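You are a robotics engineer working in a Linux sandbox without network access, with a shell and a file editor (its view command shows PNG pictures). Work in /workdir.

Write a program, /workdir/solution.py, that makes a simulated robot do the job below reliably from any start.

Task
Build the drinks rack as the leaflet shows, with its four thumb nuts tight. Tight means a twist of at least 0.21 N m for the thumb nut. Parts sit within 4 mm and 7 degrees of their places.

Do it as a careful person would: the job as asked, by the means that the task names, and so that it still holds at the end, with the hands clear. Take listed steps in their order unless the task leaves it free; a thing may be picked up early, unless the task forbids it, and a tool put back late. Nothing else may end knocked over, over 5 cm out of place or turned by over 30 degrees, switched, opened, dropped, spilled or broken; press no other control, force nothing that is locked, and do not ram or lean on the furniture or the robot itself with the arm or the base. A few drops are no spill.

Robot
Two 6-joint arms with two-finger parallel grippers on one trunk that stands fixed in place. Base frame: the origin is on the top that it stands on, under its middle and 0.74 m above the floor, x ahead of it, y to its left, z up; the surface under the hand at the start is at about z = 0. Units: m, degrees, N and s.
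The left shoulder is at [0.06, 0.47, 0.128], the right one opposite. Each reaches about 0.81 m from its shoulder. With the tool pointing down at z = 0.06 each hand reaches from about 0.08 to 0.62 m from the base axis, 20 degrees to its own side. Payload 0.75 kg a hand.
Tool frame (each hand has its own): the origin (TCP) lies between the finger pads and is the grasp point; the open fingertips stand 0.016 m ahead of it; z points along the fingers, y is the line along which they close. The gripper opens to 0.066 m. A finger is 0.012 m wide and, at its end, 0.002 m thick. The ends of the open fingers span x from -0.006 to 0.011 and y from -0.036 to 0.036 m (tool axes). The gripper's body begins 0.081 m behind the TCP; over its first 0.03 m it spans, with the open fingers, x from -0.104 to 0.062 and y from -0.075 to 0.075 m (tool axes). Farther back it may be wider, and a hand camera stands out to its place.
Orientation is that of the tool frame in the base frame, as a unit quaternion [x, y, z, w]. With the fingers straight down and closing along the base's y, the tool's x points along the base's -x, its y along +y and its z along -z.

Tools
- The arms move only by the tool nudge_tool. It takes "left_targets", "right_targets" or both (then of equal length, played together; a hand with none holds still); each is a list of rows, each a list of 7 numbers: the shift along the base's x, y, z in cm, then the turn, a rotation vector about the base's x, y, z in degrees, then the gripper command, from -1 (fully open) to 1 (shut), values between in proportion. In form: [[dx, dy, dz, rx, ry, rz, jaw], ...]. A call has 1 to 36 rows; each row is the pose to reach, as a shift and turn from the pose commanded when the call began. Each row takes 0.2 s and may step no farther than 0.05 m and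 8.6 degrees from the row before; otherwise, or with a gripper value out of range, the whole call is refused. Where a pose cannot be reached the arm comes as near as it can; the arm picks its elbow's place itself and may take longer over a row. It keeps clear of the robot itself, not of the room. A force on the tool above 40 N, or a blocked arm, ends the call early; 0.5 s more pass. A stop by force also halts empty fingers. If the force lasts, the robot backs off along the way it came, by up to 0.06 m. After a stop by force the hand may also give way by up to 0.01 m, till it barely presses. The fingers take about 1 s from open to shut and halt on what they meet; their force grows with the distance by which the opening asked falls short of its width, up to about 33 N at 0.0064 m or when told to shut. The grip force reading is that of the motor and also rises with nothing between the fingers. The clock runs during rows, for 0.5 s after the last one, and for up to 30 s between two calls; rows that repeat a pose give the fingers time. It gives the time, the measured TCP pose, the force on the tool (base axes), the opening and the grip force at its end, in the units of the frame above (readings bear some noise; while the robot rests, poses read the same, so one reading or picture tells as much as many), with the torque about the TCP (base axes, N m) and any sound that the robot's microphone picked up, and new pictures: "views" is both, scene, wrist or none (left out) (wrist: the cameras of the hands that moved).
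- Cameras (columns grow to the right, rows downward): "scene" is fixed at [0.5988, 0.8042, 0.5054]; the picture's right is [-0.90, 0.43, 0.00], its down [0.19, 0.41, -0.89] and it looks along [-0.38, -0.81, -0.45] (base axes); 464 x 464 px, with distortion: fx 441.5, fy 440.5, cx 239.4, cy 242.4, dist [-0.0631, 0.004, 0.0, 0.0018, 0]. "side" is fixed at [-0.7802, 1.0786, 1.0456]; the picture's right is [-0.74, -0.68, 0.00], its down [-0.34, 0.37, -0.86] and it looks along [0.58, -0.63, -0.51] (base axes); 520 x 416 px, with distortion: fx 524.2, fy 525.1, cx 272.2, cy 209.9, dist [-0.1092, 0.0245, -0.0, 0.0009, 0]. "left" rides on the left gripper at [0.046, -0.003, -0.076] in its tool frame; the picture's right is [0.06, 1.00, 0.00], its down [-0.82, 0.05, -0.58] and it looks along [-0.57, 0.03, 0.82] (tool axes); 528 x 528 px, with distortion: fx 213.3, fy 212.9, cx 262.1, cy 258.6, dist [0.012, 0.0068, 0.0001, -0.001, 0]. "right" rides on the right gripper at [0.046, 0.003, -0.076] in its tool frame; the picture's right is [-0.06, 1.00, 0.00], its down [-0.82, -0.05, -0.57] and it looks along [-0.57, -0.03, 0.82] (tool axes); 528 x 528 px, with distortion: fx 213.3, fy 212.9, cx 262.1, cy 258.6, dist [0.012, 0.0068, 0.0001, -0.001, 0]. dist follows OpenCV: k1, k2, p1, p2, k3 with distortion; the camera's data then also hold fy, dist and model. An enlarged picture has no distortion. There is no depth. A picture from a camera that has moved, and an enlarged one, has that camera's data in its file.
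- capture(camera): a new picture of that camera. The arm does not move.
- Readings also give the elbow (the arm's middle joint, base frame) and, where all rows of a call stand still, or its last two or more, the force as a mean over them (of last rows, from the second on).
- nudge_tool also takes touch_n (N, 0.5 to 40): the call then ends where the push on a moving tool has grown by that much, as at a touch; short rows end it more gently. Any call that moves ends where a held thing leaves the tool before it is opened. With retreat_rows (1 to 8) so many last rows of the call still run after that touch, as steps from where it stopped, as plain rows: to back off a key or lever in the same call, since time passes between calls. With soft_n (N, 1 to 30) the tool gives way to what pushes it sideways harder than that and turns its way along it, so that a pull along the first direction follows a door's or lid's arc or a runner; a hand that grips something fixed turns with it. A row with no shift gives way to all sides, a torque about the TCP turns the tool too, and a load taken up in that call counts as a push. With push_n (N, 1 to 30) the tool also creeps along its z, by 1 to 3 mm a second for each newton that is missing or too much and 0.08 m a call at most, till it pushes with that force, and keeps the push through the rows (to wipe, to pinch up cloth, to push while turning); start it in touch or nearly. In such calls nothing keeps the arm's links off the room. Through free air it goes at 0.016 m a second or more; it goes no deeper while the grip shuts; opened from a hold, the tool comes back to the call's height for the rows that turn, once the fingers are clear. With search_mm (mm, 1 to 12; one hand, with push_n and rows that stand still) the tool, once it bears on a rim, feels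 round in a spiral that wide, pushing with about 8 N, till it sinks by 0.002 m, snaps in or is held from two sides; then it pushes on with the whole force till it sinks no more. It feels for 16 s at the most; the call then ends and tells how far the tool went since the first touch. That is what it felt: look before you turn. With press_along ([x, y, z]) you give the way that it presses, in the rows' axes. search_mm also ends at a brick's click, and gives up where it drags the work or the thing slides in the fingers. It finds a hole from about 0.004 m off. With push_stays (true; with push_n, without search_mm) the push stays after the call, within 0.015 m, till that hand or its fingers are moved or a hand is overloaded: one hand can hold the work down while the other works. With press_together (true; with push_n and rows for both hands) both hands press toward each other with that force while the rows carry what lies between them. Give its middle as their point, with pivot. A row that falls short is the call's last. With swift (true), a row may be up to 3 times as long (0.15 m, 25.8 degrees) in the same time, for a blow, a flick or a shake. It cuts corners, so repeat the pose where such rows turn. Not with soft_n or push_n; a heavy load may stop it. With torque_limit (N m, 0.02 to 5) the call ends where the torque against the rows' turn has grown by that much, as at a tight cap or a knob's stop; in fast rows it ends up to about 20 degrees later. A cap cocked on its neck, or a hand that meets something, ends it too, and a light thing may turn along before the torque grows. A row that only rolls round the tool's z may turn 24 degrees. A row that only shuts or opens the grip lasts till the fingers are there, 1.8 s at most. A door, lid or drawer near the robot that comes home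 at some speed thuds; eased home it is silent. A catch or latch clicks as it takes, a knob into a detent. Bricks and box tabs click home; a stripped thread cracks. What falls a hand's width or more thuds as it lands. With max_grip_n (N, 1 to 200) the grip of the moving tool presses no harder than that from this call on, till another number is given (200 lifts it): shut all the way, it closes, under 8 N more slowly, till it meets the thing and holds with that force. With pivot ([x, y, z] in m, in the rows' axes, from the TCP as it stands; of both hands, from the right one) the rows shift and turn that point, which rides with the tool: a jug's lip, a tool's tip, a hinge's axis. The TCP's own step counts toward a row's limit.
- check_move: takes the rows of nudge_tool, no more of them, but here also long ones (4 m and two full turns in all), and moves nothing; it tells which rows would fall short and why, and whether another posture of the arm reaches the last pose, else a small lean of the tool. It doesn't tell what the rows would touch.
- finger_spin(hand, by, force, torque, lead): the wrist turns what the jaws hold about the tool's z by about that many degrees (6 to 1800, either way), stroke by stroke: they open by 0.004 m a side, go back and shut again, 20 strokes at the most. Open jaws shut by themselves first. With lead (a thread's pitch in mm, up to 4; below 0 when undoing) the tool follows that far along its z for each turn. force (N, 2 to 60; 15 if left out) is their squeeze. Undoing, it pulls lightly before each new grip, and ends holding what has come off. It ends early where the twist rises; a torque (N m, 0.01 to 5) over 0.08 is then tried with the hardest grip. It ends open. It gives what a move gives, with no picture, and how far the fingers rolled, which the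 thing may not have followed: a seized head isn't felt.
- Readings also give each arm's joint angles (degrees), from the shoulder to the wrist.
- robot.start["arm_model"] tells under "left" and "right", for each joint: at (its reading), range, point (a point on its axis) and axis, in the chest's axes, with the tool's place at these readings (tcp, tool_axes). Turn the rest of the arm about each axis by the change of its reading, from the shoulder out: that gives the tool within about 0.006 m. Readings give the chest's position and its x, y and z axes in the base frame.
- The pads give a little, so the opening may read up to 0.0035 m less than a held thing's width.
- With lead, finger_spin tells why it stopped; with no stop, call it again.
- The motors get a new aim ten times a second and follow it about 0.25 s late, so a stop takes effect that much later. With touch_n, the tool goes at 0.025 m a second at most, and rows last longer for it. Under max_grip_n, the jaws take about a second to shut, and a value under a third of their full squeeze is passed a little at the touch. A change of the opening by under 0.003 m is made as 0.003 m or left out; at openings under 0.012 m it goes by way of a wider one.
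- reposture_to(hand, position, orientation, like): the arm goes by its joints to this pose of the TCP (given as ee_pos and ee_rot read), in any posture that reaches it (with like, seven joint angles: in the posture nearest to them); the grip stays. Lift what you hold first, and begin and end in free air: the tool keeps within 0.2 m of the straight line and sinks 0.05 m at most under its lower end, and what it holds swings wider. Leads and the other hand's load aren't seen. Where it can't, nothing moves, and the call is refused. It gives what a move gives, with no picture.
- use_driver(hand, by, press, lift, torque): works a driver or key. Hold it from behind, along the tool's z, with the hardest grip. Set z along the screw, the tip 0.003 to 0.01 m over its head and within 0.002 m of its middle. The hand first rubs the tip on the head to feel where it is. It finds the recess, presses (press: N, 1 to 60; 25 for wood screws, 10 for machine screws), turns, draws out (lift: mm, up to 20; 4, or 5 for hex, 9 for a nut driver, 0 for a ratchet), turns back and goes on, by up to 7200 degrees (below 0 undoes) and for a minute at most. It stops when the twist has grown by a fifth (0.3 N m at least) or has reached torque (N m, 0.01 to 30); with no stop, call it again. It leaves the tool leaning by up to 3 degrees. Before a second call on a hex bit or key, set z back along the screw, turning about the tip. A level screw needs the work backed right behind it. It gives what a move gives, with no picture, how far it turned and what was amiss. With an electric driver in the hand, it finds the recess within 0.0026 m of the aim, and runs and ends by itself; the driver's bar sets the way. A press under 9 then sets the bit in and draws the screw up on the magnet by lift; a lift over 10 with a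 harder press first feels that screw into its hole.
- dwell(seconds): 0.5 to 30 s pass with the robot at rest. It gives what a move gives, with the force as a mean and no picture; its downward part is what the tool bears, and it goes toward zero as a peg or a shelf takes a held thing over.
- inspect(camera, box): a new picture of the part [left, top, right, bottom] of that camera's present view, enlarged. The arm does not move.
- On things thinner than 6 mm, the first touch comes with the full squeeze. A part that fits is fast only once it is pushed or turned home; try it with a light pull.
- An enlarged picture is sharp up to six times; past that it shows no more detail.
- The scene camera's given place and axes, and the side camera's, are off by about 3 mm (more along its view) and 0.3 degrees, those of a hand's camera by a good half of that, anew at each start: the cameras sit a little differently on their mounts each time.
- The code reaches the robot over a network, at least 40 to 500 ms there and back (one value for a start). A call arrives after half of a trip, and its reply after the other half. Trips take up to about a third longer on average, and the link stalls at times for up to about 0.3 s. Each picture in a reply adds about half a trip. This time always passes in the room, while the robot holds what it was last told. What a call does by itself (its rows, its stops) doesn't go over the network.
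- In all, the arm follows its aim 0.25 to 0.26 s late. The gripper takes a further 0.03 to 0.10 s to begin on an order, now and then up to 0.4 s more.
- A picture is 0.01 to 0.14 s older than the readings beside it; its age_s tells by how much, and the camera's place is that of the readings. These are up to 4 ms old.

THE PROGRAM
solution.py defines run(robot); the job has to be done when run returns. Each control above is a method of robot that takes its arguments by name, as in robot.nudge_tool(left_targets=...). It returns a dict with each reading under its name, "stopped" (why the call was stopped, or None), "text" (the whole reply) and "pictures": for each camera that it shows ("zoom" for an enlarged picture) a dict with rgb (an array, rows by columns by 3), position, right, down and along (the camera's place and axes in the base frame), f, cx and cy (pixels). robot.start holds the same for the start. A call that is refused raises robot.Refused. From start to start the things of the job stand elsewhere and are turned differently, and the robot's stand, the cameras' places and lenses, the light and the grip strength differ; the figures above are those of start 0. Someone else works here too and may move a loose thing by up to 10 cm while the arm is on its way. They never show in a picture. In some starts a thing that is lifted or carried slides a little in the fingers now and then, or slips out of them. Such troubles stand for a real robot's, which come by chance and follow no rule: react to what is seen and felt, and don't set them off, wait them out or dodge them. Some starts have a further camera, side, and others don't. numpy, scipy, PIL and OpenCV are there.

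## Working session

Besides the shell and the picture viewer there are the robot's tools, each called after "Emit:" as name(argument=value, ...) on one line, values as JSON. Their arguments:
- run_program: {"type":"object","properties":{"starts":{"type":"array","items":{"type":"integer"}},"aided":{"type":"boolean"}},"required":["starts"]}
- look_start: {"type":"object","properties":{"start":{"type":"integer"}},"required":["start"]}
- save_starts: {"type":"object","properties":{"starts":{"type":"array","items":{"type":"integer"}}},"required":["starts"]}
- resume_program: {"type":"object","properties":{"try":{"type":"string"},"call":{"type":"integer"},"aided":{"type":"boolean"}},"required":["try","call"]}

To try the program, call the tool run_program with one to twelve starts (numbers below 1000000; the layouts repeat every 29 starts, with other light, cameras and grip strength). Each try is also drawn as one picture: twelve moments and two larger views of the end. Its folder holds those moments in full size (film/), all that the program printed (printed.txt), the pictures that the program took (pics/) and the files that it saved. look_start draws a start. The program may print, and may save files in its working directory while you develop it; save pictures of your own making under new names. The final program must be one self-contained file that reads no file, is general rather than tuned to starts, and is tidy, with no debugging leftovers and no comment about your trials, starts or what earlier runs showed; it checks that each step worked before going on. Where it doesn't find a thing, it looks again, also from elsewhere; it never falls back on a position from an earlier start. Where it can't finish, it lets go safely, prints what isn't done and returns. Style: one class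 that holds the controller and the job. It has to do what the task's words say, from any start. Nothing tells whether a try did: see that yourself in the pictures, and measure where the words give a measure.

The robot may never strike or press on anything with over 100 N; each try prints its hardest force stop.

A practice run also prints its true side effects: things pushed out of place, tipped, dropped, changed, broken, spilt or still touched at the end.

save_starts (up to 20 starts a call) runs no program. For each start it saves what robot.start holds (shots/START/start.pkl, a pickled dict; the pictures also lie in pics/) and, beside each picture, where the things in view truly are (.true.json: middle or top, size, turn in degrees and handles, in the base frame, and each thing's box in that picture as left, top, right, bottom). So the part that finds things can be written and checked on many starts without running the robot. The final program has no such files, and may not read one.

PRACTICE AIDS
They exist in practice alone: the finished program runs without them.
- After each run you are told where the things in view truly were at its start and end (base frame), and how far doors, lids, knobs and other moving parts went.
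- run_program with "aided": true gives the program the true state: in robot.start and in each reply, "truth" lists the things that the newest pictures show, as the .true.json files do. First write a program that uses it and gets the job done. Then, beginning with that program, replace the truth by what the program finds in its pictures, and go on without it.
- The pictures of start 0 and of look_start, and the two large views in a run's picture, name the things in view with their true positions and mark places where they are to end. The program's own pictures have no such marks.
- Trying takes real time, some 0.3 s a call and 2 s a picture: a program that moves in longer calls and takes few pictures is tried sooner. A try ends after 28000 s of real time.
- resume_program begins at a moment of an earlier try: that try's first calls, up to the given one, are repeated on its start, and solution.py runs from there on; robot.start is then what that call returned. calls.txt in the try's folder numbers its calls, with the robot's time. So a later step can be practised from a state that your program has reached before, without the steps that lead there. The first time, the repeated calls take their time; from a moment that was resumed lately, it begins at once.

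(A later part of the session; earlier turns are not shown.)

```bash
cd /workdir; cat dev/sight.py dev/core.py | cut -c1-200 | tail -c +29001; cat dev/plan.py
```

```text
from core import *

# ---------------------------------------------------------------- room taken up by an arm

def finger_points():
    """Points on one shut finger (on the side of +y), in the tool's frame."""
    points = []
    for z in np.linspace(16, -80, 13):
        low, high, inner, outer = (np.interp(-z, (-16, 40, 61, 82), row) for row in
                                   ((-2, -16, -21, -22), (10, 21, 28, 22), (0, 5, 5, 5), (2.5, 24, 28, 29)))
        points += [(x, y, z) for x in np.linspace(low, high, 2 if z > -8 else 4) for y in (inner, outer)]
    return np.array(points) * MM


FINGER_POINTS = finger_points()
# Balls (x, y, z, radius) round the gripper's body, in the tool's frame, and round the arm's links.
BODY_BALLS = np.array([(x, y, -95, 18) for x in (-12, 12) for y in range(-63, 64, 18)]
                      + [(x, y, z, 21) for x, z in ((-96, -110), (-74, -118), (-50, -122)) for y in (-10, 10)]
                      + [(48, 0, -85, 17), (32, 0, -92, 15), (0, 0, -130, 38), (0, 0, -160, 42), (0, 0, -195, 52)]) * MM
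FOREARM_BALLS = np.array([(x, 0, 0, 48 if x > 170 or x < 40 else 32) for x in range(0, 300, 35)]) * MM
UPPER_BALLS = np.array([(0, 0, z, 42) for z in range(60, 301, 40)]) * MM

TAG_COLOURS = ('green', 'blue', 'purple', 'red', 'orange', 'yellow')
PAD = np.array([3.5, 0, 8]) * MM
JOINT_REACH = np.array([.5, .5, .45, .25, .25, .18])
# Ways to grip: the part's axis along which the fingers close, its width there, the point down to
# which the fingertips go (mm), and how much less the grip is liked.
GRIPS = dict(
    divider=[(1, 5, (0, 0, 16), 0), (1, 5, (22, 0, 16), 1), (1, 5, (-22, 0, 16), 1), (1, 5, (0, 0, 26), 1)],
    post=[(axis, 20, (0, 0, z), cost) for axis in (0, 1) for z, cost in ((120, .5), (100, 0), (78, .2))],
    sign=[(0, 5, (0, 0, 18), 0), (0, 5, (0, 0, 32), 1)],
    deck=[(1, 12, (2, y, FLOOR + .8), 0) for y in (43, -43)],
    **{colour: [(0, 12, (0, 0, 11), 0), (1, 36, (0, 0, 11), 1.)] for colour in TAG_COLOURS})
NUT_WIDTH = 28.3 * MM
TURNS = dict(post=4, sign=1, deck=1, nut=6)
DEPTH = dict(divider=.012, sign=.012, post=.028, deck=.016, nut=.007, **{colour: .008 for colour in TAG_COLOURS})


def grips_for(kind):
    """Tool poses in the part's frame."""
    if kind == 'nut':
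        axes = [(pointing(yaw * DEG, tilt * DEG), tilt) for yaw in range(0, 360, 20) for tilt in (0, 20, 35)]
        return [Record(T=pose(.011 * UP - R @ PAD, R), width=NUT_WIDTH, cost=tilt / 30, tilt=tilt) for R, tilt in axes]
    grips = []
    for axis, width, point, cost in GRIPS[kind]:
        for yaw in (0, 180):
            for tilt in range(-80, 81, 10):
                axes = pointing((yaw + 90 * (1 - axis)) * DEG, tilt * DEG)
                pad = (np.array(point) + (8 * np.cos(tilt * DEG) + 5.5 * np.sin(abs(tilt) * DEG)) * UP) * MM
                grips.append(Record(T=pose(pad - axes @ PAD, axes), width=width * MM, tilt=tilt,
                                    cost=cost + (tilt / 40) ** 2 * (1 if tilt > 0 else 1.5)))
    return grips


def hull_points(form):
    """Points along the edges of a shape's boxes."""
    points = []
    for low, high in form.boxes:
        ticks = [np.linspace(a, b, int((b - a) / .02) + 2) for a, b in zip(low, high)]
        grid = np.stack(np.meshgrid(*ticks), -1).reshape(-1, 3)
        points.append(grid[((grid == low) | (grid == high)).sum(1) >= 2])
    return np.concatenate(points)


class Planner(Core):
    def furnish(self):
        for arm in self.arms:
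            self.new_thing('housing', pose(arm.shoulder * [1, 1, 0]))
        for kind, place in (('pedestal', self.left.shoulder), ('pedestal', self.right.shoulder), ('foot', UP)):
            for k in range(4):
                self.new_thing(kind, pose(place * [1, 1, 0], spin(2, k * np.pi / 4)))
        self.new_thing('mast', pose(.08 * UP, spin(1, -16 * DEG)))
        self.random = np.random.default_rng(0)
        self.grips = {kind: grips_for(kind) for kind in DEPTH}

    def balls(self, arm, q, opening, load=None):
        """Balls round the hand with its load, the forearm and the upper arm."""
        frames = self.frames(arm, q)
        finger = FINGER_POINTS + (0, opening / 2, 0)
        points = np.r_[finger, finger * [1, -1, 1], np.zeros((0, 3)) if load is None else load]
        hand = np.r_[np.c_[points, np.full(len(points), MM)], BODY_BALLS]
        return [np.c_[apply(frames[link], balls[:, :3]), balls[:, 3]]
                for link, balls in ((6, hand), (2, FOREARM_BALLS), (1, UPPER_BALLS))]

    def load(self, arm):
        thing = self.held(arm)
        return None if thing is None else apply(thing.T, hull_points(thing.shape))

    def obstacles(self, arm, ignore=(), both=True):
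        """What this arm has to keep clear of: the boxes of all things and, with both, the other arm."""
        skipped = list(ignore) + self.family(arm) + ([] if both else self.family(self.other(arm)))
        shapes = [(SHAPES[kind], np.eye(4)) for kind in ('table', 'room')]
        shapes += [(thing.shape, self.where(thing)) for thing in self.things if not any(thing is t for t in skipped)]
        if self.base.T is None or self.tray.T is None:
            shapes.append((SHAPES['clutter'], np.eye(4)))
        other = self.other(arm)
        return Record(centres=np.concatenate([apply(T, form.boxes.mean(1)) for form, T in shapes]),
                      axes=np.concatenate([np.tile(T[:3, :3], (len(form.boxes), 1, 1)) for form, T in shapes]),
                      halves=np.concatenate([(form.boxes[:, 1] - form.boxes[:, 0]) / 2 for form, _ in shapes]),
                      balls=np.concatenate(self.balls(other, other.q, other.width))[::1] if both else None)

    @staticmethod
    def gap(balls, room):
        """The least distance from the balls to the boxes, if it is under 5 cm."""
        middle = (balls[:, :3].min(0) + balls[:, :3].max(0)) / 2
        radius = (np.linalg.norm(balls[:, :3] - middle, axis=1) + balls[:, 3]).max()
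        outside = np.abs(np.einsum('bi,bij->bj', middle - room.centres, room.axes)) - room.halves
        near = np.linalg.norm(np.maximum(outside, 0), axis=1) < radius + .05
        if not near.any():
            return .05
        outside = np.abs((balls[:, :3] - room.centres[near, None]) @ room.axes[near]) - room.halves[near, None]
        return min(.05, (np.sqrt((np.maximum(outside, 0) ** 2).sum(2).min(0)) - balls[:, 3]).min())

    def clearance(self, arm, q, room, opening, load=None):
        hand, forearm, upper = self.balls(arm, q, opening, load)
        gap = min(self.gap(balls, room) for balls in (hand, forearm, upper[2:]))
        pairs = [(hand, upper)]
        if room.balls is not None:
            pairs.append((np.r_[hand[::3], hand[-len(BODY_BALLS):], forearm, upper], room.balls[::2]))
        for a, b in pairs:
            gap = min(gap, (cdist(a[:, :3], b[:, :3]) - a[:, 3:] - b[:, 3]).min() - .02)
        return gap

    # ------------------------------------------------------------ paths

    def line(self, arm, start, end, step=.01, margin=0.):
        """Postures that take the tool straight from start to end, or None."""
        motion = untwist(end @ inverse(start), start[:3, 3])
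        count = int(max(np.linalg.norm(motion[:3]) / step, np.linalg.norm(motion[3:]) / (6 * DEG))) + 1
        path = [self.posture(arm, twist(motion * (k + 1) / count, start[:3, 3]) @ start, margin) for k in range(count)]
        if any(q is None for q in path) or np.abs(np.diff(path, axis=0)).max(initial=0) > 1:
            return None
        return path

    @staticmethod
    def between(a, b, step):
        """Postures on the straight way in joint space, about step metres apart."""
        count = int(np.linalg.norm((b - a) * JOINT_REACH) / step) + 1
        return [a + (b - a) * (k + 1) / count for k in range(count)]

    def detours(self, arm, goal):
        """Postures by way of which the arm may get to goal: at first those just over the straight way."""
        start, end = (self.frames(arm, q)[6] for q in (arm.q, goal))
        poses = [raised(T, height) for height in (.03, .06, .1, .14, .18, .22) for T in (start, end)]
        for spread in np.linspace(.5, 3, 240):
            along, turned = self.random.uniform(-.1, 1.1, 2)
            place = start[:3, 3] + along * (end - start)[:3, 3] + self.random.normal(size=3) * .04 * spread
            place[2] = max(start[2, 3], end[2, 3]) + self.random.uniform(-.02, .08) * spread
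            poses.append(pose(place, turn(turned * turn_of(end @ inverse(start))) @ start[:3, :3]))
        for k, T in enumerate(poses):
            T = self.eased(arm, T, 12)
            if T is not None:
                yield self.posture(arm, T)
            if k > 60:
                q = arm.q + (goal - arm.q) * self.random.uniform(-.1, 1.1, 6)
                q += (self.random.normal(size=6) * [.15, .2, .2, .15, .15, .15] - [0, .2, .1, 0, 0, 0]) * k / 100
                yield np.clip(q, JOINT_LOW, JOINT_HIGH)

    def route(self, arm, goal):
        """Corners of a short clear way through joint space to the posture goal, or None."""
        room, load, opening = self.obstacles(arm), self.load(arm), max(arm.opening, arm.width)
        ends = [(q, self.clearance(arm, q, room, opening, load)) for q in (arm.q, goal)]
        stops = [arm.q, goal]

        def free(q):
            wanted = min([.022] + [gap - MM + .02 * np.abs(q - end).max() for end, gap in ends])
            return self.clearance(arm, q, room, opening, load) > wanted

        @cache
        def joined(a, b):
            way = self.between(stops[a], stops[b], .015)
            return all(free(way[k]) for k in np.argsort([-(k & -k) for k in range(1, len(way) + 1)]))

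        detours = filter(free, self.detours(arm, goal))
        for count in (0, 35, 90):
            stops += islice(detours, count)
            spans = cdist(stops * JOINT_REACH, stops * JOINT_REACH) + .02
            queue, reached = [(0, 0, [0])], set()
            while queue:
                _, length, way = heappop(queue)
                if way[-1] in reached or len(way) > 1 and not joined(*way[-2:]):
                    continue
                if way[-1] == 1:
                    return [stops[k] for k in way[1:]]
                reached.add(way[-1])
                for k, span in enumerate(spans[way[-1]]):
                    heappush(queue, (length + span + spans[k, 1], length + span, way + [k]))
        return None

    # ------------------------------------------------------------ choosing grips

    def eased(self, arm, T, most=25):
        """T, leaned away from the shoulder as far as it takes to reach it; None if that is more than most."""
        axis = unit(np.cross(T[:3, 3] - arm.shoulder, UP))
        for lean in range(0, most + 1):
            leaned = pose(T[:3, 3], turn(axis * lean * DEG) @ T[:3, :3])
            if self.posture(arm, leaned, 2 * DEG) is not None:
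                return leaned
        return None

    def strain(self, arm, T, kind):
        """How awkward it is to set a part in, or take it out, with the tool at T; infinite if the arm can't."""
        q = self.posture(arm, T, 3 * DEG)
        if q is None:
            return np.inf
        above = self.eased(arm, raised(T, DEPTH[kind] + .004), 4) if kind == 'nut' else raised(T, DEPTH[kind] + .03)
        higher = None if above is None else self.posture(arm, above, 2 * DEG)
        if higher is None or np.abs(q - higher).max() > 1:
            return np.inf
        q = q / DEG
        return ((q[3] / 70) ** 2 + (q[5] / 200) ** 2 + (max(0, 40 - q[4]) / 20) ** 2 + (max(0, -35 - q[2]) / 20) ** 2
                + (max(0, q[2] - 60) / 20) ** 2)

    def fits(self, arm, T, grip, room):
        """The widest of the usual openings with which the hand is clear at T and on its way out, or None."""
        poses = [self.eased(arm, P) for P in (T, raised(T, .04), T @ pose((0, 0, -.03)))]
        if all(P is not None for P in poses):
            for spare in (.018, .010):
                opening = min(grip.width + spare, FULL_OPEN)
                if all(self.clearance(arm, self.posture(arm, P), room, opening) > 0 for P in poses):
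                    return opening
        return None

    def options(self, thing, places):
        """The arms and grips that reach a thing at any of the places, the easiest first."""
        found = [Record(arm=arm, grip=grip, place=T, cost=grip.cost + self.strain(arm, T @ grip.T, thing.kind))
                 for grip in self.grips[thing.kind] for T in places if (T @ grip.T)[2, 2] < -.3 for arm in self.arms]
        return sorted((option for option in found if np.isfinite(option.cost)), key=lambda option: option.cost)

    def plan(self, thing, goals):
        """An arm, a grip and the pose to take the thing to: one of the goals, or else a halt on the way."""
        rooms = {arm.name: self.obstacles(arm, [thing], both=False) for arm in self.arms}
        checked = {}

        def clear(option, place):
            key = (id(option.arm), id(option.grip), place.tobytes())
            if key not in checked:
                checked[key] = self.fits(option.arm, place @ option.grip.T, option.grip, rooms[option.arm.name])
            return checked[key] is not None

        here = self.where(thing)
        takes, puts = self.options(thing, [here]), self.options(thing, goals)
        puts = [put for put in puts if thing.kind != 'nut' or put.grip.tilt == 0]
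        pairs = sorted(((take, put) for take in takes for put in puts if take.arm is put.arm and take.grip is put.grip),
                       key=lambda pair: pair[0].cost + pair[1].cost)
        best = next((Record(arm=put.arm, grip=put.grip, place=put.place, cost=take.cost + put.cost, halt=False)
                     for take, put in pairs if clear(take, here) and clear(put, put.place)), None)
        if best is not None and best.cost < 9:
            return best
        takes = list(islice((take for take in takes if clear(take, here)), 12))
        puts = list(islice((put for put in puts if clear(put, put.place)), 12))
        for halt in islice(self.halts(thing), 150 if takes and puts else 0):
            legs = []
            for choices in (takes, puts):
                ranked = sorted(((option.cost + self.strain(option.arm, halt @ option.grip.T, thing.kind), option)
                                 for option in choices), key=lambda entry: entry[0])
                legs.append([entry for entry in ranked if np.isfinite(entry[0])])
            if all(legs) and (best is None or 6 + legs[0][0][0] + legs[1][0][0] < best.cost - .2):
                legs = [next((entry for entry in leg if clear(entry[1], halt)), None) for leg in legs]
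                if all(legs) and (best is None or 6 + legs[0][0] + legs[1][0] < best.cost):
                    take = legs[0][1]
                    best = Record(arm=take.arm, grip=take.grip, place=halt, cost=6 + legs[0][0] + legs[1][0], halt=True)
        return best

    def halts(self, thing):
        """Free poses on the table where a thing can be stood up, those between the arms first."""
        if thing.kind in ('divider', 'sign'):
            return
        room, points = self.obstacles(self.left, [thing], both=False), hull_points(thing.shape)
        for field in ('centres', 'axes', 'halves'):
            setattr(room, field, getattr(room, field)[1:])
        spots = [(x, y, 0) for x in np.arange(.08, .5, .03) for y in np.arange(-.42, .43, .03)]
        for spot in sorted(spots, key=lambda spot: np.hypot(spot[0] - .15, 2 * spot[1])):
            for yaw in range(0, 360, 90 if thing.kind == 'nut' else 30):
                T = pose(spot, spin(2, yaw * DEG))
                if self.gap(np.c_[apply(T, points), np.zeros(len(points))], room) > .025:
                    yield T
```

```bash
cd /workdir; cat dev/skills.py
```

```text
from search import *
U = np.array([1000] * 3 + [1 / DEG] * 3)

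# Doubt on a part's pose between the pads, and what is added to it because the part may slide there.
GRIPPED = np.array([1 * MM, .35 * MM, 1.3 * MM, .6 * DEG, 1.7 * DEG, .9 * DEG])
SLIDING = np.array([3 * MM, .1 * MM, 4 * MM, .15 * DEG, 5 * DEG, .15 * DEG])
SEATED = doubts(1, 1, 1.5, 1.5)
# Tool poses from which the left hand (and, mirrored, the right) looks over the table: place, yaw and tilt.
LOOKOUTS = (((.34, .38, .32), 0, 0), ((.29, .14, .30), -30, 5), ((.36, .12, .26), -90, 10), ((.20, .10, .30), -70, 0),
            ((.24, .24, .30), -160, -5), ((.22, .28, .32), 0, -10), ((.44, .30, .27), -10, 5), ((.34, .44, .30), 70, 0))
SIGHT = spin(1, -12 * DEG)[:, 2]
# Flat parts show badly to the hand that holds them, so the other hand looks at their face: its axis.
FACES = dict(divider=1, sign=0, deck=2)
# Thumb nuts: the height of one that bears on the deck, its thread's pitch, the wrist's sweep in a stroke,
# and the rise in the wrist's torque (N m) that is aimed at.
NUT_SPAN = NUT_WIDTH + .02
NUT_SEAT, PITCH, SWEEP, TIGHT = (FLOOR - 1.2) * MM, 1 * MM, 290 * DEG, .31


class Skills(Search):
    def travel(self, arm, q):
        """Takes the arm to the posture q through free air."""
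        if arm.lost or arm.aim is None:
            self.reposture(arm, arm.q)
        corners = None if q is None else self.route(arm, q)
        if corners is None:
            raise RuntimeError('there is no clear way')
        path, step = [arm.q], .04 if self.held(arm) is None else .028
        for corner in corners:
            path += self.between(path[-1], corner, step)
        if not self.follow(arm, path[1:-1] + [q + share * (path[-2] - q) for share in (.4, .12, 0)]):
            raise RuntimeError('the arm was stopped on its way')

    def park(self, arm):
        q = self.posture(arm, pose(arm.shoulder + (.24, -.03 * np.sign(arm.shoulder[1]), .19), pointing(0, 0)))
        if np.abs(q - arm.q).max() > .1:
            self.travel(arm, q)

    def glide(self, arm, T, step=.008, **options):
        """Takes the tool straight to T, or leaned as little as it takes to get there."""
        T = self.eased(arm, T)
        path = None if T is None else self.line(arm, self.where(arm), T, step)
        if path is None:
            raise RuntimeError('a place is out of reach')
        return self.follow(arm, path, **options)

    def miss(self, arm, T, point):
        """How far a point (in the tool's frame) and the tool's axes are from where they are with the tool at T."""
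        now = self.where(arm)
        return np.r_[apply(now, point) - apply(T, point), turn_of(now @ inverse(T))]

    def line_up(self, arm, T, back, point, within=.7 * MM, turned=.8 * DEG, short=np.inf):
        """Nears T from the side of back in short steps, so that no joint turns round, until it ends in line."""
        for attempt in range(3):
            for distance in (.015, .010, .005, 0)[attempt == 0:]:
                self.glide(arm, pose(distance * back) @ T)
            miss = self.miss(arm, self.eased(arm, T), point)
            self.log('  lined up', miss * U)
            if (np.linalg.norm(np.cross(miss[:3], back)) < within and np.linalg.norm(miss[3:]) < turned
                    and abs(miss[:3] @ back) < short):
                return

    def set_fingers(self, arm, opening):
        arm.opening = float(np.clip(opening, 0, FULL_OPEN))
        self.play(arm, [self.resting_aim(arm) if arm.rest is None else arm.rest] * 6)

    # ------------------------------------------------------------ looking

    def go_and_see(self, arm, targets, distance, tilts=(0, 20, 40), face=np.zeros(3)):
        """Takes a free hand to where its camera has the best sight of some things or points, and of a face."""
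        centre = np.mean([(t if isinstance(t, np.ndarray) else self.corners(t)).mean(0) for t in targets], 0)
        room, choices = self.obstacles(arm), []
        for yaw, tilt, away in product(range(0, 360, 20), tilts, distance * np.array([1, 1.3, 1.65])):
            axes = pointing(yaw * DEG, tilt * DEG)
            T = pose(centre - axes @ (away * SIGHT + arm.mount[:3, 3]), axes)
            q = self.posture(arm, T, 3 * DEG)
            if q is not None and self.clearance(arm, q, room, FULL_OPEN) > .03:
                sight = np.mean([self.seen(arm, T, target) for target in targets]) + .8 * abs(axes @ SIGHT @ face)
                choices.append((1.3 * sight - away - .02 * np.abs(q - arm.q).sum(), q))
        for _, q in sorted(choices, key=lambda choice: -choice[0])[:3]:
            if self.route(arm, q) is not None:
                arm.opening = FULL_OPEN
                self.travel(arm, q)
                return True
        return False

    def watch(self, arm, thing, *more):
        """Takes a free hand to where it sees a thing from the side; a flat one, from before its face."""
        face = self.where(thing)[:3, FACES[thing.kind]] if thing.kind in FACES else np.zeros(3)
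        distance = .12 + .45 * np.ptp(self.corners(thing), axis=0).max()
        return self.go_and_see(arm, [thing, *more], distance, (12, 25, 38, 50), face)

    def nearest_arm(self, point):
        return self.left if point[1] > 0 else self.right

    def survey(self, wanted, thorough=False):
        """Looks from one place after another, until the wanted things are known."""
        def found():
            return all(self.known(thing) for thing in wanted)

        for thing, distance in product(wanted, (.24, .34)):
            if thing.T is None and thing.last is not None:
                arm = self.nearest_arm(thing.last)
                ring = np.array([thing.last * [1, 1, 0] + spin(2, a) @ (.07, 0, .01) for a in np.arange(8) * np.pi / 4])
                self.park(self.other(arm))
                if self.go_and_see(arm, [ring], distance):
                    self.look_round(arm)
        for jitter, arm in product((0, 1), self.arms):
            side = np.sign(arm.shoulder[1])
            for k, (place, yaw, tilt) in enumerate(LOOKOUTS):
                if found() and not (thorough and not jitter and k < 5):
                    break
                T = pose(np.multiply(place, (1, side, 1)), pointing((side * yaw + 35 * jitter) * DEG, tilt * DEG))
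                q = self.posture(arm, T)
                self.park(self.other(arm))
                if q is not None and self.clearance(arm, q, self.obstacles(arm), FULL_OPEN) > .015:
                    arm.opening = FULL_OPEN
                    self.travel(arm, q)
                    self.look_round(arm)
        if not found():
            raise RuntimeError('not found: ' + ', '.join(thing.kind for thing in wanted if not self.known(thing)))

    def gauge(self, arm, thing, view=None):
        """Measures how a thing sits in the fingers, where it may have slid down."""
        if view is None:
            view = self.photograph(arm, self.corners(thing), .02)
        self.loosen(thing, SLIDING, pose(PAD))
        down = -self.where(arm)[2, :3] * [1, 0, 1]
        lengths = dict(nut=(.006,), deck=(.007,)).get(thing.kind, (.007, .014, .021, .028))
        if thing is self.deck:
            self.loosen(thing, doubts(0, 0, .5, .5), pose(PAD))
        self.measure(view, thing, [pose(down * length) @ thing.T for length in lengths], enough=.8)
        self.log('check', thing)
        self.log('  in hand', untwist(thing.T @ arm.grip.T, PAD) * U)

    def surroundings(self, parent, slot):
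        """Points round a place on the rack."""
        if np.abs(slot[:2, 3]).max() < MM:
            return apply(self.where(parent), np.array([(*at, z) for at in CORNERS for z in (46, 90, 130)]) * MM)
        ticks = (-.05, 0, .05)
        return apply(self.where(parent), np.clip(slot[:3, 3] + list(product(ticks, ticks, (.008,))),
                                                 parent.shape.low, parent.shape.high))

    def take_aim(self, eye, arm, thing, parent, near):
        """Measures a held thing and the part of the rack that it goes into."""
        if parent is not None and thing is not self.deck:
            self.track(self.photograph(arm, near, .03), parent)
        if eye is arm:
            self.gauge(arm, thing)
            return
        view = self.photograph(eye, np.r_[near, self.corners(thing)], .02)
        self.track(view, parent)
        for post in self.things:
            if thing is self.deck and post.kind == 'post':
                self.measure(view, post)
        self.gauge(arm, thing, view)
        self.measure(self.photograph(arm, self.corners(thing), .02), thing)
        self.log('  in hand 2', untwist(thing.T @ arm.grip.T, PAD) * U)

    # ------------------------------------------------------------ handling

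    def locate(self, arm, thing):
        """Measures a thing that is about to be taken; drops it from what is known if it isn't there."""
        self.loosen(thing, doubts(2.5, .2, .3, 4) if thing.parent is None else doubts(.4, .1, .3, .3))
        view = self.photograph(arm, self.corners(thing), .03)
        if thing.parent is not None:
            self.track(view, thing.parent)
        if not self.measure(view, thing, least=.5):
            self.lose(thing)
            raise RuntimeError(f'the {thing.kind} is not where it was')
        self.log('check', thing)

    def approach(self, arm, thing, grip):
        """A clear posture short of a grip, from which the thing is looked at."""
        T, room = self.where(thing) @ grip.T, self.obstacles(arm, both=False)
        for back in ((-15, 0, -70), (0, 0, -70), (15, 0, -60), (0, 0, -45), (0, 0, -30)):
            above = self.eased(arm, T @ pose(np.array(back) * MM))
            q = None if above is None else self.posture(arm, above)
            if q is not None and self.clearance(arm, q, room, FULL_OPEN) > 4 * MM:
                break
        return q

    def pick(self, arm, thing, grip):
        arm.opening, arm.grip = FULL_OPEN, grip
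        self.travel(arm, self.approach(arm, thing, grip))
        self.locate(arm, thing)
        T = self.where(thing) @ grip.T
        arm.opening = self.fits(arm, T, grip, self.obstacles(arm, [thing], both=False)) or grip.width + .01
        self.glide(arm, T @ pose((0, 0, -.028)))
        if thing.parent is None:
            self.locate(arm, thing)
            T = self.where(thing) @ grip.T
        self.line_up(arm, T @ pose((0, 0, -.006)), -T[:3, 2], PAD, within=1.2 * MM, turned=1.5 * DEG)
        self.glide(arm, T, free=False)
        self.set_fingers(arm, 0)
        self.log('  gripped', arm.width, arm.squeeze, self.miss(arm, T, PAD) * U)
        if not self.holds(arm):
            raise RuntimeError(f'the fingers missed the {thing.kind}')
        off = untwist(inverse(self.where(arm)) @ T, PAD) * [1, 0, 1, 0, 1, 0]
        thing.origin = thing.parent, thing.T
        self.believe(thing, twist(off, PAD) @ inverse(grip.T), GRIPPED, arm, pose(PAD))
        self.glide(arm, raised(T, DEPTH[thing.kind]), .006, free=False)
        self.glide(arm, raised(T, DEPTH[thing.kind] + .025), .012)
        if thing.kind not in ('divider', 'sign'):
            self.gauge(arm, thing)

    def let_go(self, arm):
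        self.set_fingers(arm, max(arm.opening, arm.width + .013))
        self.glide(arm, self.where(arm) @ pose((0, 0, -.03)), free=False)
        self.glide(arm, self.where(arm) @ pose((0, 0, -.035)), .015, free=False)

    def put(self, arm, thing, parent, slot):
        """Sets a held thing into its slot on parent, or down on the table, and lets go of it."""
        depth, eye, drift = DEPTH[thing.kind], arm, np.zeros(3)
        near = None if parent is None else self.surroundings(parent, slot)
        fine = (.4 * MM, .2 * DEG) if thing is self.deck else (.7 * MM, 1 * DEG)

        def tool(height):
            return pose(drift + height * UP) @ self.where(parent) @ slot @ inverse(thing.T)

        def miss():
            return self.miss(arm, tool(0), thing.T[:3, 3])

        def short():
            feet = np.c_[CORNERS, [FLOOR] * 4] * MM if thing is self.deck else np.zeros((1, 3))
            return max(self.miss(arm, tool(0), point)[2] for point in apply(thing.T, feet))

        hover = self.eased(arm, tool(depth + .028))
        self.travel(arm, None if hover is None else self.posture(arm, hover))
        for attempt in range(5):
            if eye is arm and parent is not None and (thing.kind in FACES or attempt == 2):
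                if self.watch(self.other(arm), thing, near):
                    eye = self.other(arm)
            self.take_aim(eye, arm, thing, parent, near)
            if eye is not arm:
                self.glide(arm, tool(depth + .018))
                self.take_aim(eye, arm, thing, parent, near)
            if parent is not None:
                self.line_up(arm, tool(depth + .004), UP, thing.T[:3, 3], *fine)
            for push in (None, -5 * UP):
                self.glide(arm, tool(max(depth - .007, 0)), .004, free=False, push=push)
                self.log('  entered', miss() * U, self.reply[arm.name + '_ft_force'])
                if miss()[2] < depth - .003:
                    self.glide(arm, tool(0), .005, push=-4 * UP)
                    self.log('  seated', miss() * U, self.reply[arm.name + '_ft_force'])
                    break
            self.take_aim(eye, arm, thing, parent, near)
            self.log('  short', miss() * U)
            if short() < (.009 if thing is self.deck else .003):
                break
            drift = np.clip(drift + miss()[:3], -1.5 * MM, 1.5 * MM) * [1, 1, 0] * (attempt % 2 == 0)
            self.glide(arm, tool(depth + .028), free=False)
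        else:
            raise RuntimeError(f'the {thing.kind} does not go in')
        self.believe(thing, slot, SEATED, parent)
        self.let_go(arm)
        self.confirm(thing, None if eye is arm and thing.kind in FACES else eye)

    def confirm(self, thing, eye=None):
        """Makes sure that a thing sits where it is believed to; looks from elsewhere before it says otherwise."""
        parent, slot, seen = thing.parent, thing.T, None
        nearest = self.nearest_arm(self.where(thing)[:3, 3])
        for attempt, eye in list(enumerate((eye, nearest, self.other(nearest))))[eye is None:]:
            self.believe(thing, slot, SEATED, parent)
            if attempt:
                self.park(self.other(eye))
                if not self.watch(eye, thing):
                    continue
            view = self.photograph(eye, self.corners(thing), .03)
            if parent is not None:
                self.track(view, parent)
            if self.measure(view, thing):
                off, seen = untwist(inverse(slot) @ thing.T, (thing.shape.low + thing.shape.high) / 2), thing.T
                self.log('check', thing)
                self.log('  placed', off * U)
                if parent is None or max(np.hypot(*off[:2]), off[2]) < 3.2 * MM and np.linalg.norm(off[3:]) < 6 * DEG:
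                    return
        if seen is None:
            self.lose(thing)
        else:
            self.believe(thing, seen, SEATED, parent)
        raise RuntimeError(f'the {thing.kind} does not sit in its place')

    # ------------------------------------------------------------ nuts

    def roll(self, arm, angle, step=6 * DEG, **options):
        """Turns the wrist alone until it reads angle. False if it was stopped."""
        others = (arm.rest if arm.aim is None else arm.aim)[:5]
        arm.rest = np.r_[arm.rest[:5], angle]
        angles = np.linspace(arm.q[5], angle, int(abs(angle - arm.q[5]) / step) + 2)[1:]
        return self.play(arm, [np.r_[others, a] for a in angles], **options)

    def wrist_torque(self, arm):
        return -self.where(arm)[:3, 2] @ self.reply[arm.name + '_ft_torque']

    def grip_nut(self, arm, nut):
        """Takes hold of a nut on its stud, with the wrist turned back."""
        def tool(height):
            foot = self.where(nut)[:3, 3] + max(NUT_SEAT + 2 * MM - nut.T[2, 3], 0) * UP
            axes = pointing(np.arctan2(*(foot - arm.shoulder)[1::-1]), 0) @ spin(2, -SWEEP / 2)
            return pose(foot + (height + .0125) * UP - axes @ (2.5 * MM, 0, PAD[2]), axes)

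        def miss():
            return self.miss(arm, tool(0), PAD)[:3]

        arm.opening = NUT_SPAN
        if np.linalg.norm(miss()) > .03:
            self.travel(arm, self.posture(arm, self.eased(arm, tool(.04))))
            self.glide(arm, tool(.015))
        else:
            if miss()[2] < -2 * MM:
                self.glide(arm, raised(self.where(arm), .015), free=False)
            self.roll(arm, -SWEEP / 2, 16 * DEG)
        self.loosen(self.base, doubts(.8, 0, 0, .2))
        self.loosen(nut, doubts(.3, .4, .5, 0))
        view = self.photograph(arm, self.corners(nut), .02)
        if not self.measure(view, nut, least=.45):
            self.track(view, self.deck)
            if not self.measure(view, nut, least=.45):
                raise RuntimeError('a nut does not show on its stud')
        if np.hypot(*miss()[:2]) > 1.5 * MM or abs(miss()[2]) > 2.5 * MM:
            self.line_up(arm, tool(0), UP, PAD, 1.2 * MM, 2 * DEG, 1.8 * MM)
        self.set_fingers(arm, 0)
        if nut.T[2, 3] > NUT_SEAT + 4 * MM:
            self.glide(arm, raised(self.where(arm), -1.5 * MM), push=-2 * UP)
        self.log('  SCREW height', round(nut.T[2, 3] * 1000 - FLOOR, 2), 'miss', self.miss(arm, tool(0), PAD) * U, arm.width, arm.squeeze)

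    def wrench(self, arm, nut):
        """One stroke on a gripped nut; gives the highest twist that it bore.

        Near the deck the wrist goes in small steps, as its torque is only read well at rest."""
        slack = (nut.T[2, 3] - NUT_SEAT - .6 * MM) / PITCH * 2 * np.pi
        start, width, twists = arm.q[5], arm.width, [0]
        while arm.q[5] < SWEEP / 2 - 5 * DEG and self.holds(arm) and arm.width > width - MM:
            free = min(start + slack, SWEEP / 2)
            if len(twists) > 1 and twists[-1] < .07 and free > arm.q[5] + 20 * DEG:
                if not self.roll(arm, free, torque_limit=.1):
                    slack = 0
                    continue
                arm.idle.append(self.wrist_torque(arm))
            else:
                self.roll(arm, arm.q[5] + (12 if twists[-1] < .07 else 6 if twists[-1] < .18 else 4) * DEG)
            twists.append(self.wrist_torque(arm) - np.median(arm.idle))
            if twists[-1] > TIGHT - .05:
                self.take_readings(self.robot.dwell(seconds=.5))
                twists[-1] = (twists[-1] + self.wrist_torque(arm) - np.median(arm.idle)) / 2
            self.log('    twist', round((arm.q[5] - start) / DEG), round(twists[-1], 3), arm.width, np.round(self.reply[arm.name + '_ft_force'], 0), round(np.median(arm.idle), 3))
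            if twists[-1] > TIGHT or max(twists[:-2], default=0) > max(.18, *twists[-2:]):
                break
        nut.T = raised(nut.T, -PITCH * (arm.q[5] - start) / (2 * np.pi))
        self.set_fingers(arm, NUT_SPAN)
        return max(twists)

    def tighten(self, arm, nut):
        """Runs a nut down its stud and pulls it tight, to the aim or else twice as hard as the fingers can."""
        hard = 0
        for _ in range(14):
            self.grip_nut(arm, nut)
            most = self.wrench(arm, nut)
            hard += most > TIGHT - .04
            if (most > TIGHT or hard > 1) and nut.T[2, 3] < NUT_SEAT + 1.5 * MM:
                self.let_go(arm)
                return
        raise RuntimeError('a nut does not get tight')
```

```bash
cd /workdir; cat dev/search.py dev/job.py
```

```text
from plan import *

# ---------------------------------------------------------------- finding things

RESTS = dict(nut=(0,), divider=(1,), sign=(2,), post=(0, 1))
CELL = .004
FIELD = np.array([(-.07, -.58), (.68, .58)])
TINTED = list(COLOURS)[:12]


def tint(colours):
    return np.log(np.asarray(colours, np.float32) + 8) @ CONTRAST


def nearest_colour(tints):
    return np.argmin([(((tints - tint(COLOURS[name])) * np.float32([.2, 1, 1])) ** 2).sum(-1) for name in TINTED], 0)


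def resting_poses(kind):
    """The ways in which a part can rest on a level surface, with its middle over the origin."""
    form = SHAPES[kind]
    middle, size = (form.low + form.high) / 2, form.high - form.low
    turns = [np.eye(3), spin(0, np.pi / 2), spin(1, np.pi / 2)]
    return [pose(np.abs(turns[k][2]) @ size / 2 * UP, turns[k]) @ pose(-middle) for k in RESTS.get(kind, (0, 1, 2))]


class Search(Planner):
    def sort_colours(self, view):
        """Names the colour of each pixel (an index into TINTED), with the light judged by the table."""
        tints = np.log(cv2.GaussianBlur(view.image, (0, 0), .7)) @ CONTRAST
        green = (tints[..., 1] < -.15) & (tints[..., 1] > -.6) & (tints[..., 2] > -.1)
        if view.f < 1.1 * view.arm.lens.f and green.sum() > 5000:
            view.arm.light = tint(COLOURS['table']) - np.median(tints[green], axis=0)
        return nearest_colour(tints + view.arm.light)

    def plate_guesses(self, view, colours, kind):
        """Poses at which the outline of a large flat thing fits the colours, seen from above."""
        low, high = SHAPES[kind].boxes[0]
        x, y = np.meshgrid(*[np.arange(a - .1, b + .1, CELL) for a, b in FIELD.T])
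        points = apply(inverse(self.camera(view.arm)), np.dstack([x, y, 0 * x + high[2]]))
        pixels = np.where(points[..., 2:] > .02, project(view, points), -9).astype(np.float32)
        body = TINTED.index('wood' if kind == 'tray' else 'plate')
        likeness = np.float32(colours == body) - np.float32(colours == TINTED.index('table'))
        above = cv2.remap(likeness, pixels[..., 0], pixels[..., 1], cv2.INTER_LINEAR)
        above[(x < FIELD[0, 0]) | (x > FIELD[1, 0]) | (y < FIELD[0, 1]) | (y > FIELD[1, 1])] = 0
        grid = np.dstack(np.meshgrid(*[np.arange(-55, 56) * CELL] * 2))
        yaws, scores = np.arange(0, 180, 4) * DEG, []
        for yaw in yaws:
            outside = (np.abs(grid @ spin(2, yaw)[:2, :2]) - (high - low)[:2] / 2).max(2)
            template = np.select([outside < -.03, outside < 0, outside < .02], [.4, 1, -1]).astype(np.float32)
            scores.append(cv2.filter2D(above, -1, template, borderType=cv2.BORDER_CONSTANT) / np.abs(template).sum())
        turned, scores = np.argmax(scores, axis=0), np.max(scores, axis=0)
        for _ in range(2):
            best = np.unravel_index(scores.argmax(), scores.shape)
            if scores[best] < .4:
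                return
            self.log('  peak', kind, scores[best], x[best], y[best], yaws[turned[best]] / DEG)
            scores[np.hypot(x - x[best], y - y[best]) < .15] = 0
            yield [pose((x[best], y[best], 0), spin(2, yaws[turned[best]] + half)) @ pose(-(low + high) * [.5, .5, 0])
                   for half in (0, np.pi)]

    def suppose(self, thing, view, T, deviations):
        """Sets a thing at T, where this view seems to show it, so that its error follows the camera's."""
        self.believe(thing, T, deviations)
        ray, J = T[:3, 3] - self.camera(view.arm)[:3, 3], self.sensitivity(view.arm, T[:3, 3])
        J[:2] -= np.outer(ray[:2] / ray[2], J[2])
        J[2:5] = 0
        follows = np.eye(len(self.doubt))
        follows[thing.states] += carry_over(pose(axes=T[:3, :3].T), np.zeros(3)) @ J
        self.doubt = follows @ self.doubt @ follows.T

    def find_plates(self, view, colours):
        """Finds those of the base, the deck and the tray that are still unknown."""
        deviations = doubts(6, .1, .03, 2.5)
        for alike in ((self.base, self.deck), (self.tray,)):
            if all(thing.T is not None for thing in alike):
                continue
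            for guesses in self.plate_guesses(view, colours, alike[0].kind):
                if any(t.T is not None and np.linalg.norm((self.where(t) - guesses[0])[:2, 3]) < .1 for t in alike):
                    continue
                fits = []
                for thing, T in product([thing for thing in alike if thing.T is None], guesses):
                    self.suppose(thing, view, T, deviations)
                    fits.append((self.compare(view, thing), thing))
                    fits[-1][0].good = True
                    self.log('measure', view, thing, fits[-1][0])
                    thing.T = None
                fits.sort(key=lambda entry: -entry[0].score)
                if fits and fits[0][0].count > 200 and fits[0][0].score > max(.62, fits[1][0].score + .08):
                    fit, thing = fits[0]
                    self.suppose(thing, view, fit.T, deviations)
                    self.measure(view, thing)

    def expected(self, view):
        """For every third pixel, the colour (-1 if unsure) and the index of the thing that should show there."""
        grid = np.dstack(np.meshgrid(*[np.arange(1, n, 3) for n in view.size]))
        _, colour, who = cast(self.scene(view.arm), rays(view, grid.reshape(-1, 2)), view.up)
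        names = np.where(np.isnan(colour[:, 0]), -1, nearest_colour(tint(colour)))
        return names.reshape(grid.shape[:2]), who.reshape(grid.shape[:2])

    def part_guesses(self, view, colours, expected, kind):
        """For each patch of a part's colour that nothing accounts for: the resting poses that cover it best."""
        form, camera = SHAPES[kind], self.camera(view.arm)
        name = TINTED.index(dict(post='plate', sign='card').get(kind, kind))
        blind = cv2.resize(np.uint8((expected == name) | (expected < 0)), tuple(view.size.tolist()),
                           interpolation=cv2.INTER_NEAREST) > 0
        likeness = np.where(blind, 0, np.where(colours == name, 1, -1)).astype(np.float32)
        mask = cv2.morphologyEx(np.uint8(likeness > 0), cv2.MORPH_OPEN, np.ones((3, 3)))
        _, _, stats, centres = cv2.connectedComponentsWithStats(mask)
        eye, cell, found = camera[:3, 3], np.linalg.norm(form.high - form.low) / 40, []
        for ray, area in zip(rays(view, centres[1:]) @ camera[:3, :3].T, stats[1:, cv2.CC_STAT_AREA]):
            spot = eye - ray * (eye[2] - .01) / min(ray[2], -1e-3)
            if (unit(ray)[2] > -.55 or (spot[:2] < FIELD[0]).any() or (spot[:2] > FIELD[1]).any()
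                    or area * (eye[2] / ray[2] / view.f) ** 2 < 1.5e-4):
                continue
            guesses = []
            for rest in resting_poses(kind):
                height = apply(rest, (form.low + form.high) / 2)[2]
                spot = eye + ray * (height - eye[2]) / ray[2]
                x, y = np.meshgrid(*[at + np.arange(-60, 61) * cell for at in spot[:2]])
                pixels = project(view, apply(inverse(camera), np.dstack([x, y, 0 * x + height]))).astype(np.float32)
                above = cv2.remap(likeness, pixels[..., 0], pixels[..., 1], cv2.INTER_LINEAR)
                turned = []
                for yaw in np.arange(0, 1 if kind == 'nut' else 180, 10) * DEG:
                    T = pose(spot * [1, 1, 0], spin(2, yaw)) @ rest
                    corners = apply(T, form.corners) - eye
                    corners = (eye + corners * (height - eye[2]) / corners[:, 2:] - spot)[:, :2] / cell + 45
                    inside = cv2.fillConvexPoly(np.zeros((91, 91), np.float32),
                                                cv2.convexHull(np.int32(corners * 16)), 1, cv2.LINE_8, 4)
                    rim = cv2.dilate(inside, np.ones((7, 7))) - inside
                    score = cv2.matchTemplate(above, inside / inside.sum() - rim / (rim.sum() + 1), cv2.TM_CCORR) / 2
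                    row, column = np.unravel_index(score.argmax(), score.shape)
                    turned.append((score.max(), pose(((column - 15) * cell, (row - 15) * cell, 0)) @ T))
                guesses += sorted(turned, key=lambda guess: -guess[0])[:2]
            guesses.sort(key=lambda guess: -guess[0])
            if guesses[0][0] > .35:
                found.append([guess for guess in guesses if guess[0] > guesses[0][0] - .15])
        return sorted(found, key=lambda guesses: -guesses[0][0])

    def in_the_open(self, thing):
        """Whether a thing's middle lies outside all other things."""
        room = self.obstacles(self.left, [thing], both=False)
        return self.gap(np.r_[self.corners(thing).mean(0), 0][None], room) > 0

    def corners(self, thing):
        return apply(self.where(thing), thing.shape.corners)

    def find_part(self, arm, thing, T):
        """Takes an enlarged look at what may be the thing at T, and keeps the resting pose that matches best."""
        self.believe(thing, T, doubts(3, .3, .5, 5))
        shown = self.in_the_open(thing) and self.seen(arm, self.where(arm), thing) > .3
        corners, thing.T = self.corners(thing), None
        if not shown:
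            return
        view = self.photograph(arm, corners, .025)
        fits = []
        for guesses in self.part_guesses(view, self.sort_colours(view), self.expected(view)[0], thing.kind)[:1]:
            for cover, T in guesses:
                self.suppose(thing, view, T, doubts(2, .3, .5, 6))
                fit = self.compare(view, thing)
                fit.good = fit.score > .62 and fit.count > 25 and cover > .45 and self.in_the_open(thing)
                self.log('measure', view, thing, fit)
                self.log('    cover', round(float(cover), 2), T[2, 2].round(), T[:3, 3] * 1000)
                fits += [(fit.score + cover + .08 * T[2, 2], T)] * int(fit.good)
        thing.T = None
        if fits:
            self.suppose(thing, view, max(fits, key=lambda entry: entry[0])[1], doubts(2, .3, .5, 6))
            self.measure(view, thing)
            self.log('FOUND', thing.kind, thing.T[:3, 3] * 1000, thing.T[2, 2].round())
            self.log('check', thing)

    def seen(self, arm, tool, target):
        """The share of a thing, or of some points, that the hand's camera has in sight with the tool at this pose."""
        points = target if isinstance(target, np.ndarray) else apply(self.where(target), hull_points(target.shape))
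        points = apply(inverse(self.camera(arm, tool)), points)
        pixels = project(arm.lens, points) / arm.lens.size
        shapes = [entry for entry, thing in zip_longest(self.scene(arm, tool), self.things) if thing is not target]
        depth = cast(shapes, points / points[:, 2:], UP)[0]
        framed = ((pixels > .02) & (pixels < (.98, .85))).all(1) & (points[:, 2] > .02)
        return np.mean(framed & (depth > points[:, 2] - .015))

    def track(self, view, plate):
        """Measures a plate; where the picture shows plainly that it has been pushed, looks for it nearby."""
        if self.measure(view, plate, count=60) or not plate.astray:
            return
        whole = plate.parent or plate
        self.loosen(whole, doubts(7, 0, 0, 2.5))
        guesses = [whole.T @ pose((x, y, 0), spin(2, yaw * DEG))
                   for x, y, yaw in product((0, -.022, .022), (0, -.022, .022), (0, -7, 7))]
        self.log('ASTRAY', plate.kind)
        if not self.measure(self.photograph(view.arm), whole, guesses[1:], least=.5, count=100, enough=.65):
            raise RuntimeError(f'the {plate.kind} is not where it was')
        self.measure(view, plate, count=60)

    def look_round(self, arm):
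        """Takes a wide picture, drops what has gone from its place and looks for all that is missing."""
        if not arm.fingers_seen:
            arm.fingers_seen = self.measure(self.photograph(arm, self.corners(arm)), arm, least=.75)
        view = self.photograph(arm)
        plates = (self.base, self.deck, self.tray)
        for thing in plates:
            if thing.T is not None and thing.parent is None:
                self.measure(view, thing, count=100)
        colours = self.sort_colours(view)
        if all(thing.T is not None for thing in (self.base, self.tray)):
            who, bare = self.expected(view)[1], colours[1::3, 1::3] == TINTED.index('table')
            for k, thing in list(enumerate(self.things)):
                loose = thing.kind in DEPTH and thing.parent is None
                if loose and (who == k).sum() > 25 and bare[who == k].mean() > (.2 if thing is self.deck else .7):
                    self.loosen(thing, doubts(2, .2, .3, 3))
                    if not self.measure(self.photograph(arm, self.corners(thing), .03), thing, least=.55):
                        self.log('GONE', thing.kind, bare[who == k].mean())
                        self.lose(thing)
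        self.find_plates(view, colours)
        if any(thing.T is None for thing in plates):
            return
        if self.leaflet.T is None:
            self.find_leaflet(view)
        for kind in {thing.kind: 0 for thing in self.everything if thing.T is None and thing.kind in DEPTH}:
            for guesses in self.part_guesses(view, colours, self.expected(view)[0], kind)[:5]:
                for thing in [t for t in self.everything if t.T is None and t.kind == kind][:1]:
                    self.find_part(arm, thing, guesses[0][1])

    def find_leaflet(self, view):
        """The leaflet leans somewhere behind the base."""
        guesses = [self.base.T @ pose((x, 0, 0), spin(1, 30 * DEG)) for x in np.arange(.125, .3, .03)]
        self.suppose(self.leaflet, view, guesses[2], doubts(8, .5, .5, 2))
        if not self.measure(view, self.leaflet, guesses[:2] + guesses[3:], least=.65, count=50):
            self.leaflet.T = None
from skills import *


class Job(Skills):
    def __init__(self, robot):
        self.wake_up(robot)
        self.furnish()
        self.troubles = (RuntimeError, robot.Refused)
        self.base, self.deck, self.tray, self.leaflet = map(self.new_thing, ('base', 'deck', 'tray', 'leaflet'))
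        for kind, places in (('divider', TRAY_DIVIDERS), ('post', TRAY_POSTS), ('sign', [(0, 0)])):
            for at in places:
                self.new_thing(kind, pose(np.r_[at, 8] * MM), doubts(.5, .1, .3, .5), self.tray)
        for kind in TAG_COLOURS + ('nut',) * 4:
            self.new_thing(kind)
        self.write_steps()

    # ------------------------------------------------------------ the job

    def write_steps(self):
        base, deck = self.base, self.deck
        steps = ([(kind, base, (*at, FLOOR)) for kind, at in zip(TAG_COLOURS[:3], TAG_SLOTS)]
                 + [('divider', base, (*at, FLOOR)) for at in DIVIDER_SLOTS]
                 + [('post', base, (*at, FLOOR)) for at in CORNERS]
                 + [('deck', base, (0, 0, 153))]
                 + [('nut', deck, (*at, FLOOR + 6)) for at in CORNERS]
                 + [('sign', deck, (*SIGN_SLOT, FLOOR))]
                 + [('divider', deck, (*at, FLOOR)) for at in DIVIDER_SLOTS]
                 + [(kind, deck, (*at, FLOOR)) for kind, at in zip(TAG_COLOURS[3:], TAG_SLOTS)])
        self.steps = [Record(kind=kind, parent=parent, slot=pose(np.array(at) * MM), thing=None, done=False)
                      for kind, parent, at in steps]

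    def goals(self, step):
        turns = TURNS.get(step.kind, 2)
        return [self.where(step.parent) @ step.slot @ pose(axes=spin(2, 2 * np.pi * k / turns)) for k in range(turns)]

    def spare(self, kinds):
        return [thing for thing in self.everything
                if thing.kind in kinds and not any(thing is step.thing for step in self.steps)]

    def carry(self, thing, plan, parent):
        """Takes a thing to the planned place on parent, or on the table."""
        self.log('PLAN', thing.kind, plan.arm.name, 'tilt', plan.grip.tilt, round(plan.grip.width, 3), round(plan.cost, 1), parent is None, self.where(thing)[:3, 3] * 1000, plan.place[:3, 3] * 1000)
        slot = inverse(self.where(parent)) @ plan.place
        try:
            self.park(self.other(plan.arm))
            self.pick(plan.arm, thing, plan.grip)
            self.put(plan.arm, thing, parent, slot)
        except self.troubles:
            plan.grip.cost += .7
            raise

    def bring_forward(self):
        """Takes the small parts that the rack is going to hide to the table's front."""
        for thing in self.spare(TAG_COLOURS + ('nut',)):
            self.survey([thing])
            x, y, _ = (inverse(self.base.T) @ self.where(thing))[:3, 3]
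            if x > .05 and abs(y) < .2:
                plan = self.plan(thing, list(islice(self.halts(thing), 72)))
                if plan is not None:
                    self.carry(thing, plan, None)

    def fetch(self, step):
        """Takes a spare part to the step's place, or to a halt on its way there."""
        spare = self.spare([step.kind])
        self.survey([step.parent] + spare)
        plans = [(self.plan(thing, self.goals(step)), thing) for thing in spare]
        plans = [(plan, thing) for plan, thing in plans if plan is not None]
        if not plans:
            raise RuntimeError(f'the {step.kind} is out of reach')
        plan, thing = min(plans, key=lambda entry: entry[0].cost)
        self.carry(thing, plan, None if plan.halt else step.parent)
        if not plan.halt:
            step.thing, step.arm = thing, plan.arm

    def carry_out(self, step):
        if step.kind == 'post':
            self.bring_forward()
        if step.thing is None:
            self.fetch(step)
        if step.thing is not None:
            if step.kind == 'nut':
                self.tighten(step.arm, step.thing)
            step.done = True

    def recover(self):
        """After a mishap: puts back what a hand holds, draws the hands back and doubts where the plates are."""
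        for arm in self.arms:
            thing = self.held(arm)
            try:
                if thing is not None:
                    self.put(arm, thing, *thing.origin)
            except self.troubles as trouble:
                self.log('TROUBLE in recovery', trouble)
                if thing.parent is arm:
                    self.lose(thing)
            try:
                if self.clearance(arm, arm.q, self.obstacles(arm), arm.width) < .02 or arm.opening < .01:
                    self.let_go(arm)
            except self.troubles as trouble:
                self.log('TROUBLE in recovery', trouble)
                arm.lost = True
        for thing in (self.base, self.tray):
            if thing.T is not None:
                self.loosen(thing, doubts(2, 0, 0, 1))

    def build(self):
        """Goes through the leaflet's steps in order, trying each again until it has worked."""
        surveyed = False
        for step in self.steps:
            for _ in range(8):
                if step.done:
                    break
                try:
                    if not surveyed:
                        surveyed = True
                        self.survey(self.everything, thorough=True)
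                    self.carry_out(step)
                except self.troubles as trouble:
                    self.log('TROUBLE', trouble)
                    print(f'Trying again: {trouble}.')
                    self.recover()
            self.log('step')
            if not step.done:
                break
        for arm in self.arms:
            try:
                self.park(arm)
            except self.troubles as trouble:
                print(f'The {arm.name} hand stays where it is: {trouble}.')
        left = [f'{step.kind} on the {step.parent.kind}' for step in self.steps if not step.done]
        print('Not done: ' + ', '.join(left) + '.' if left else 'The rack is built.')
```

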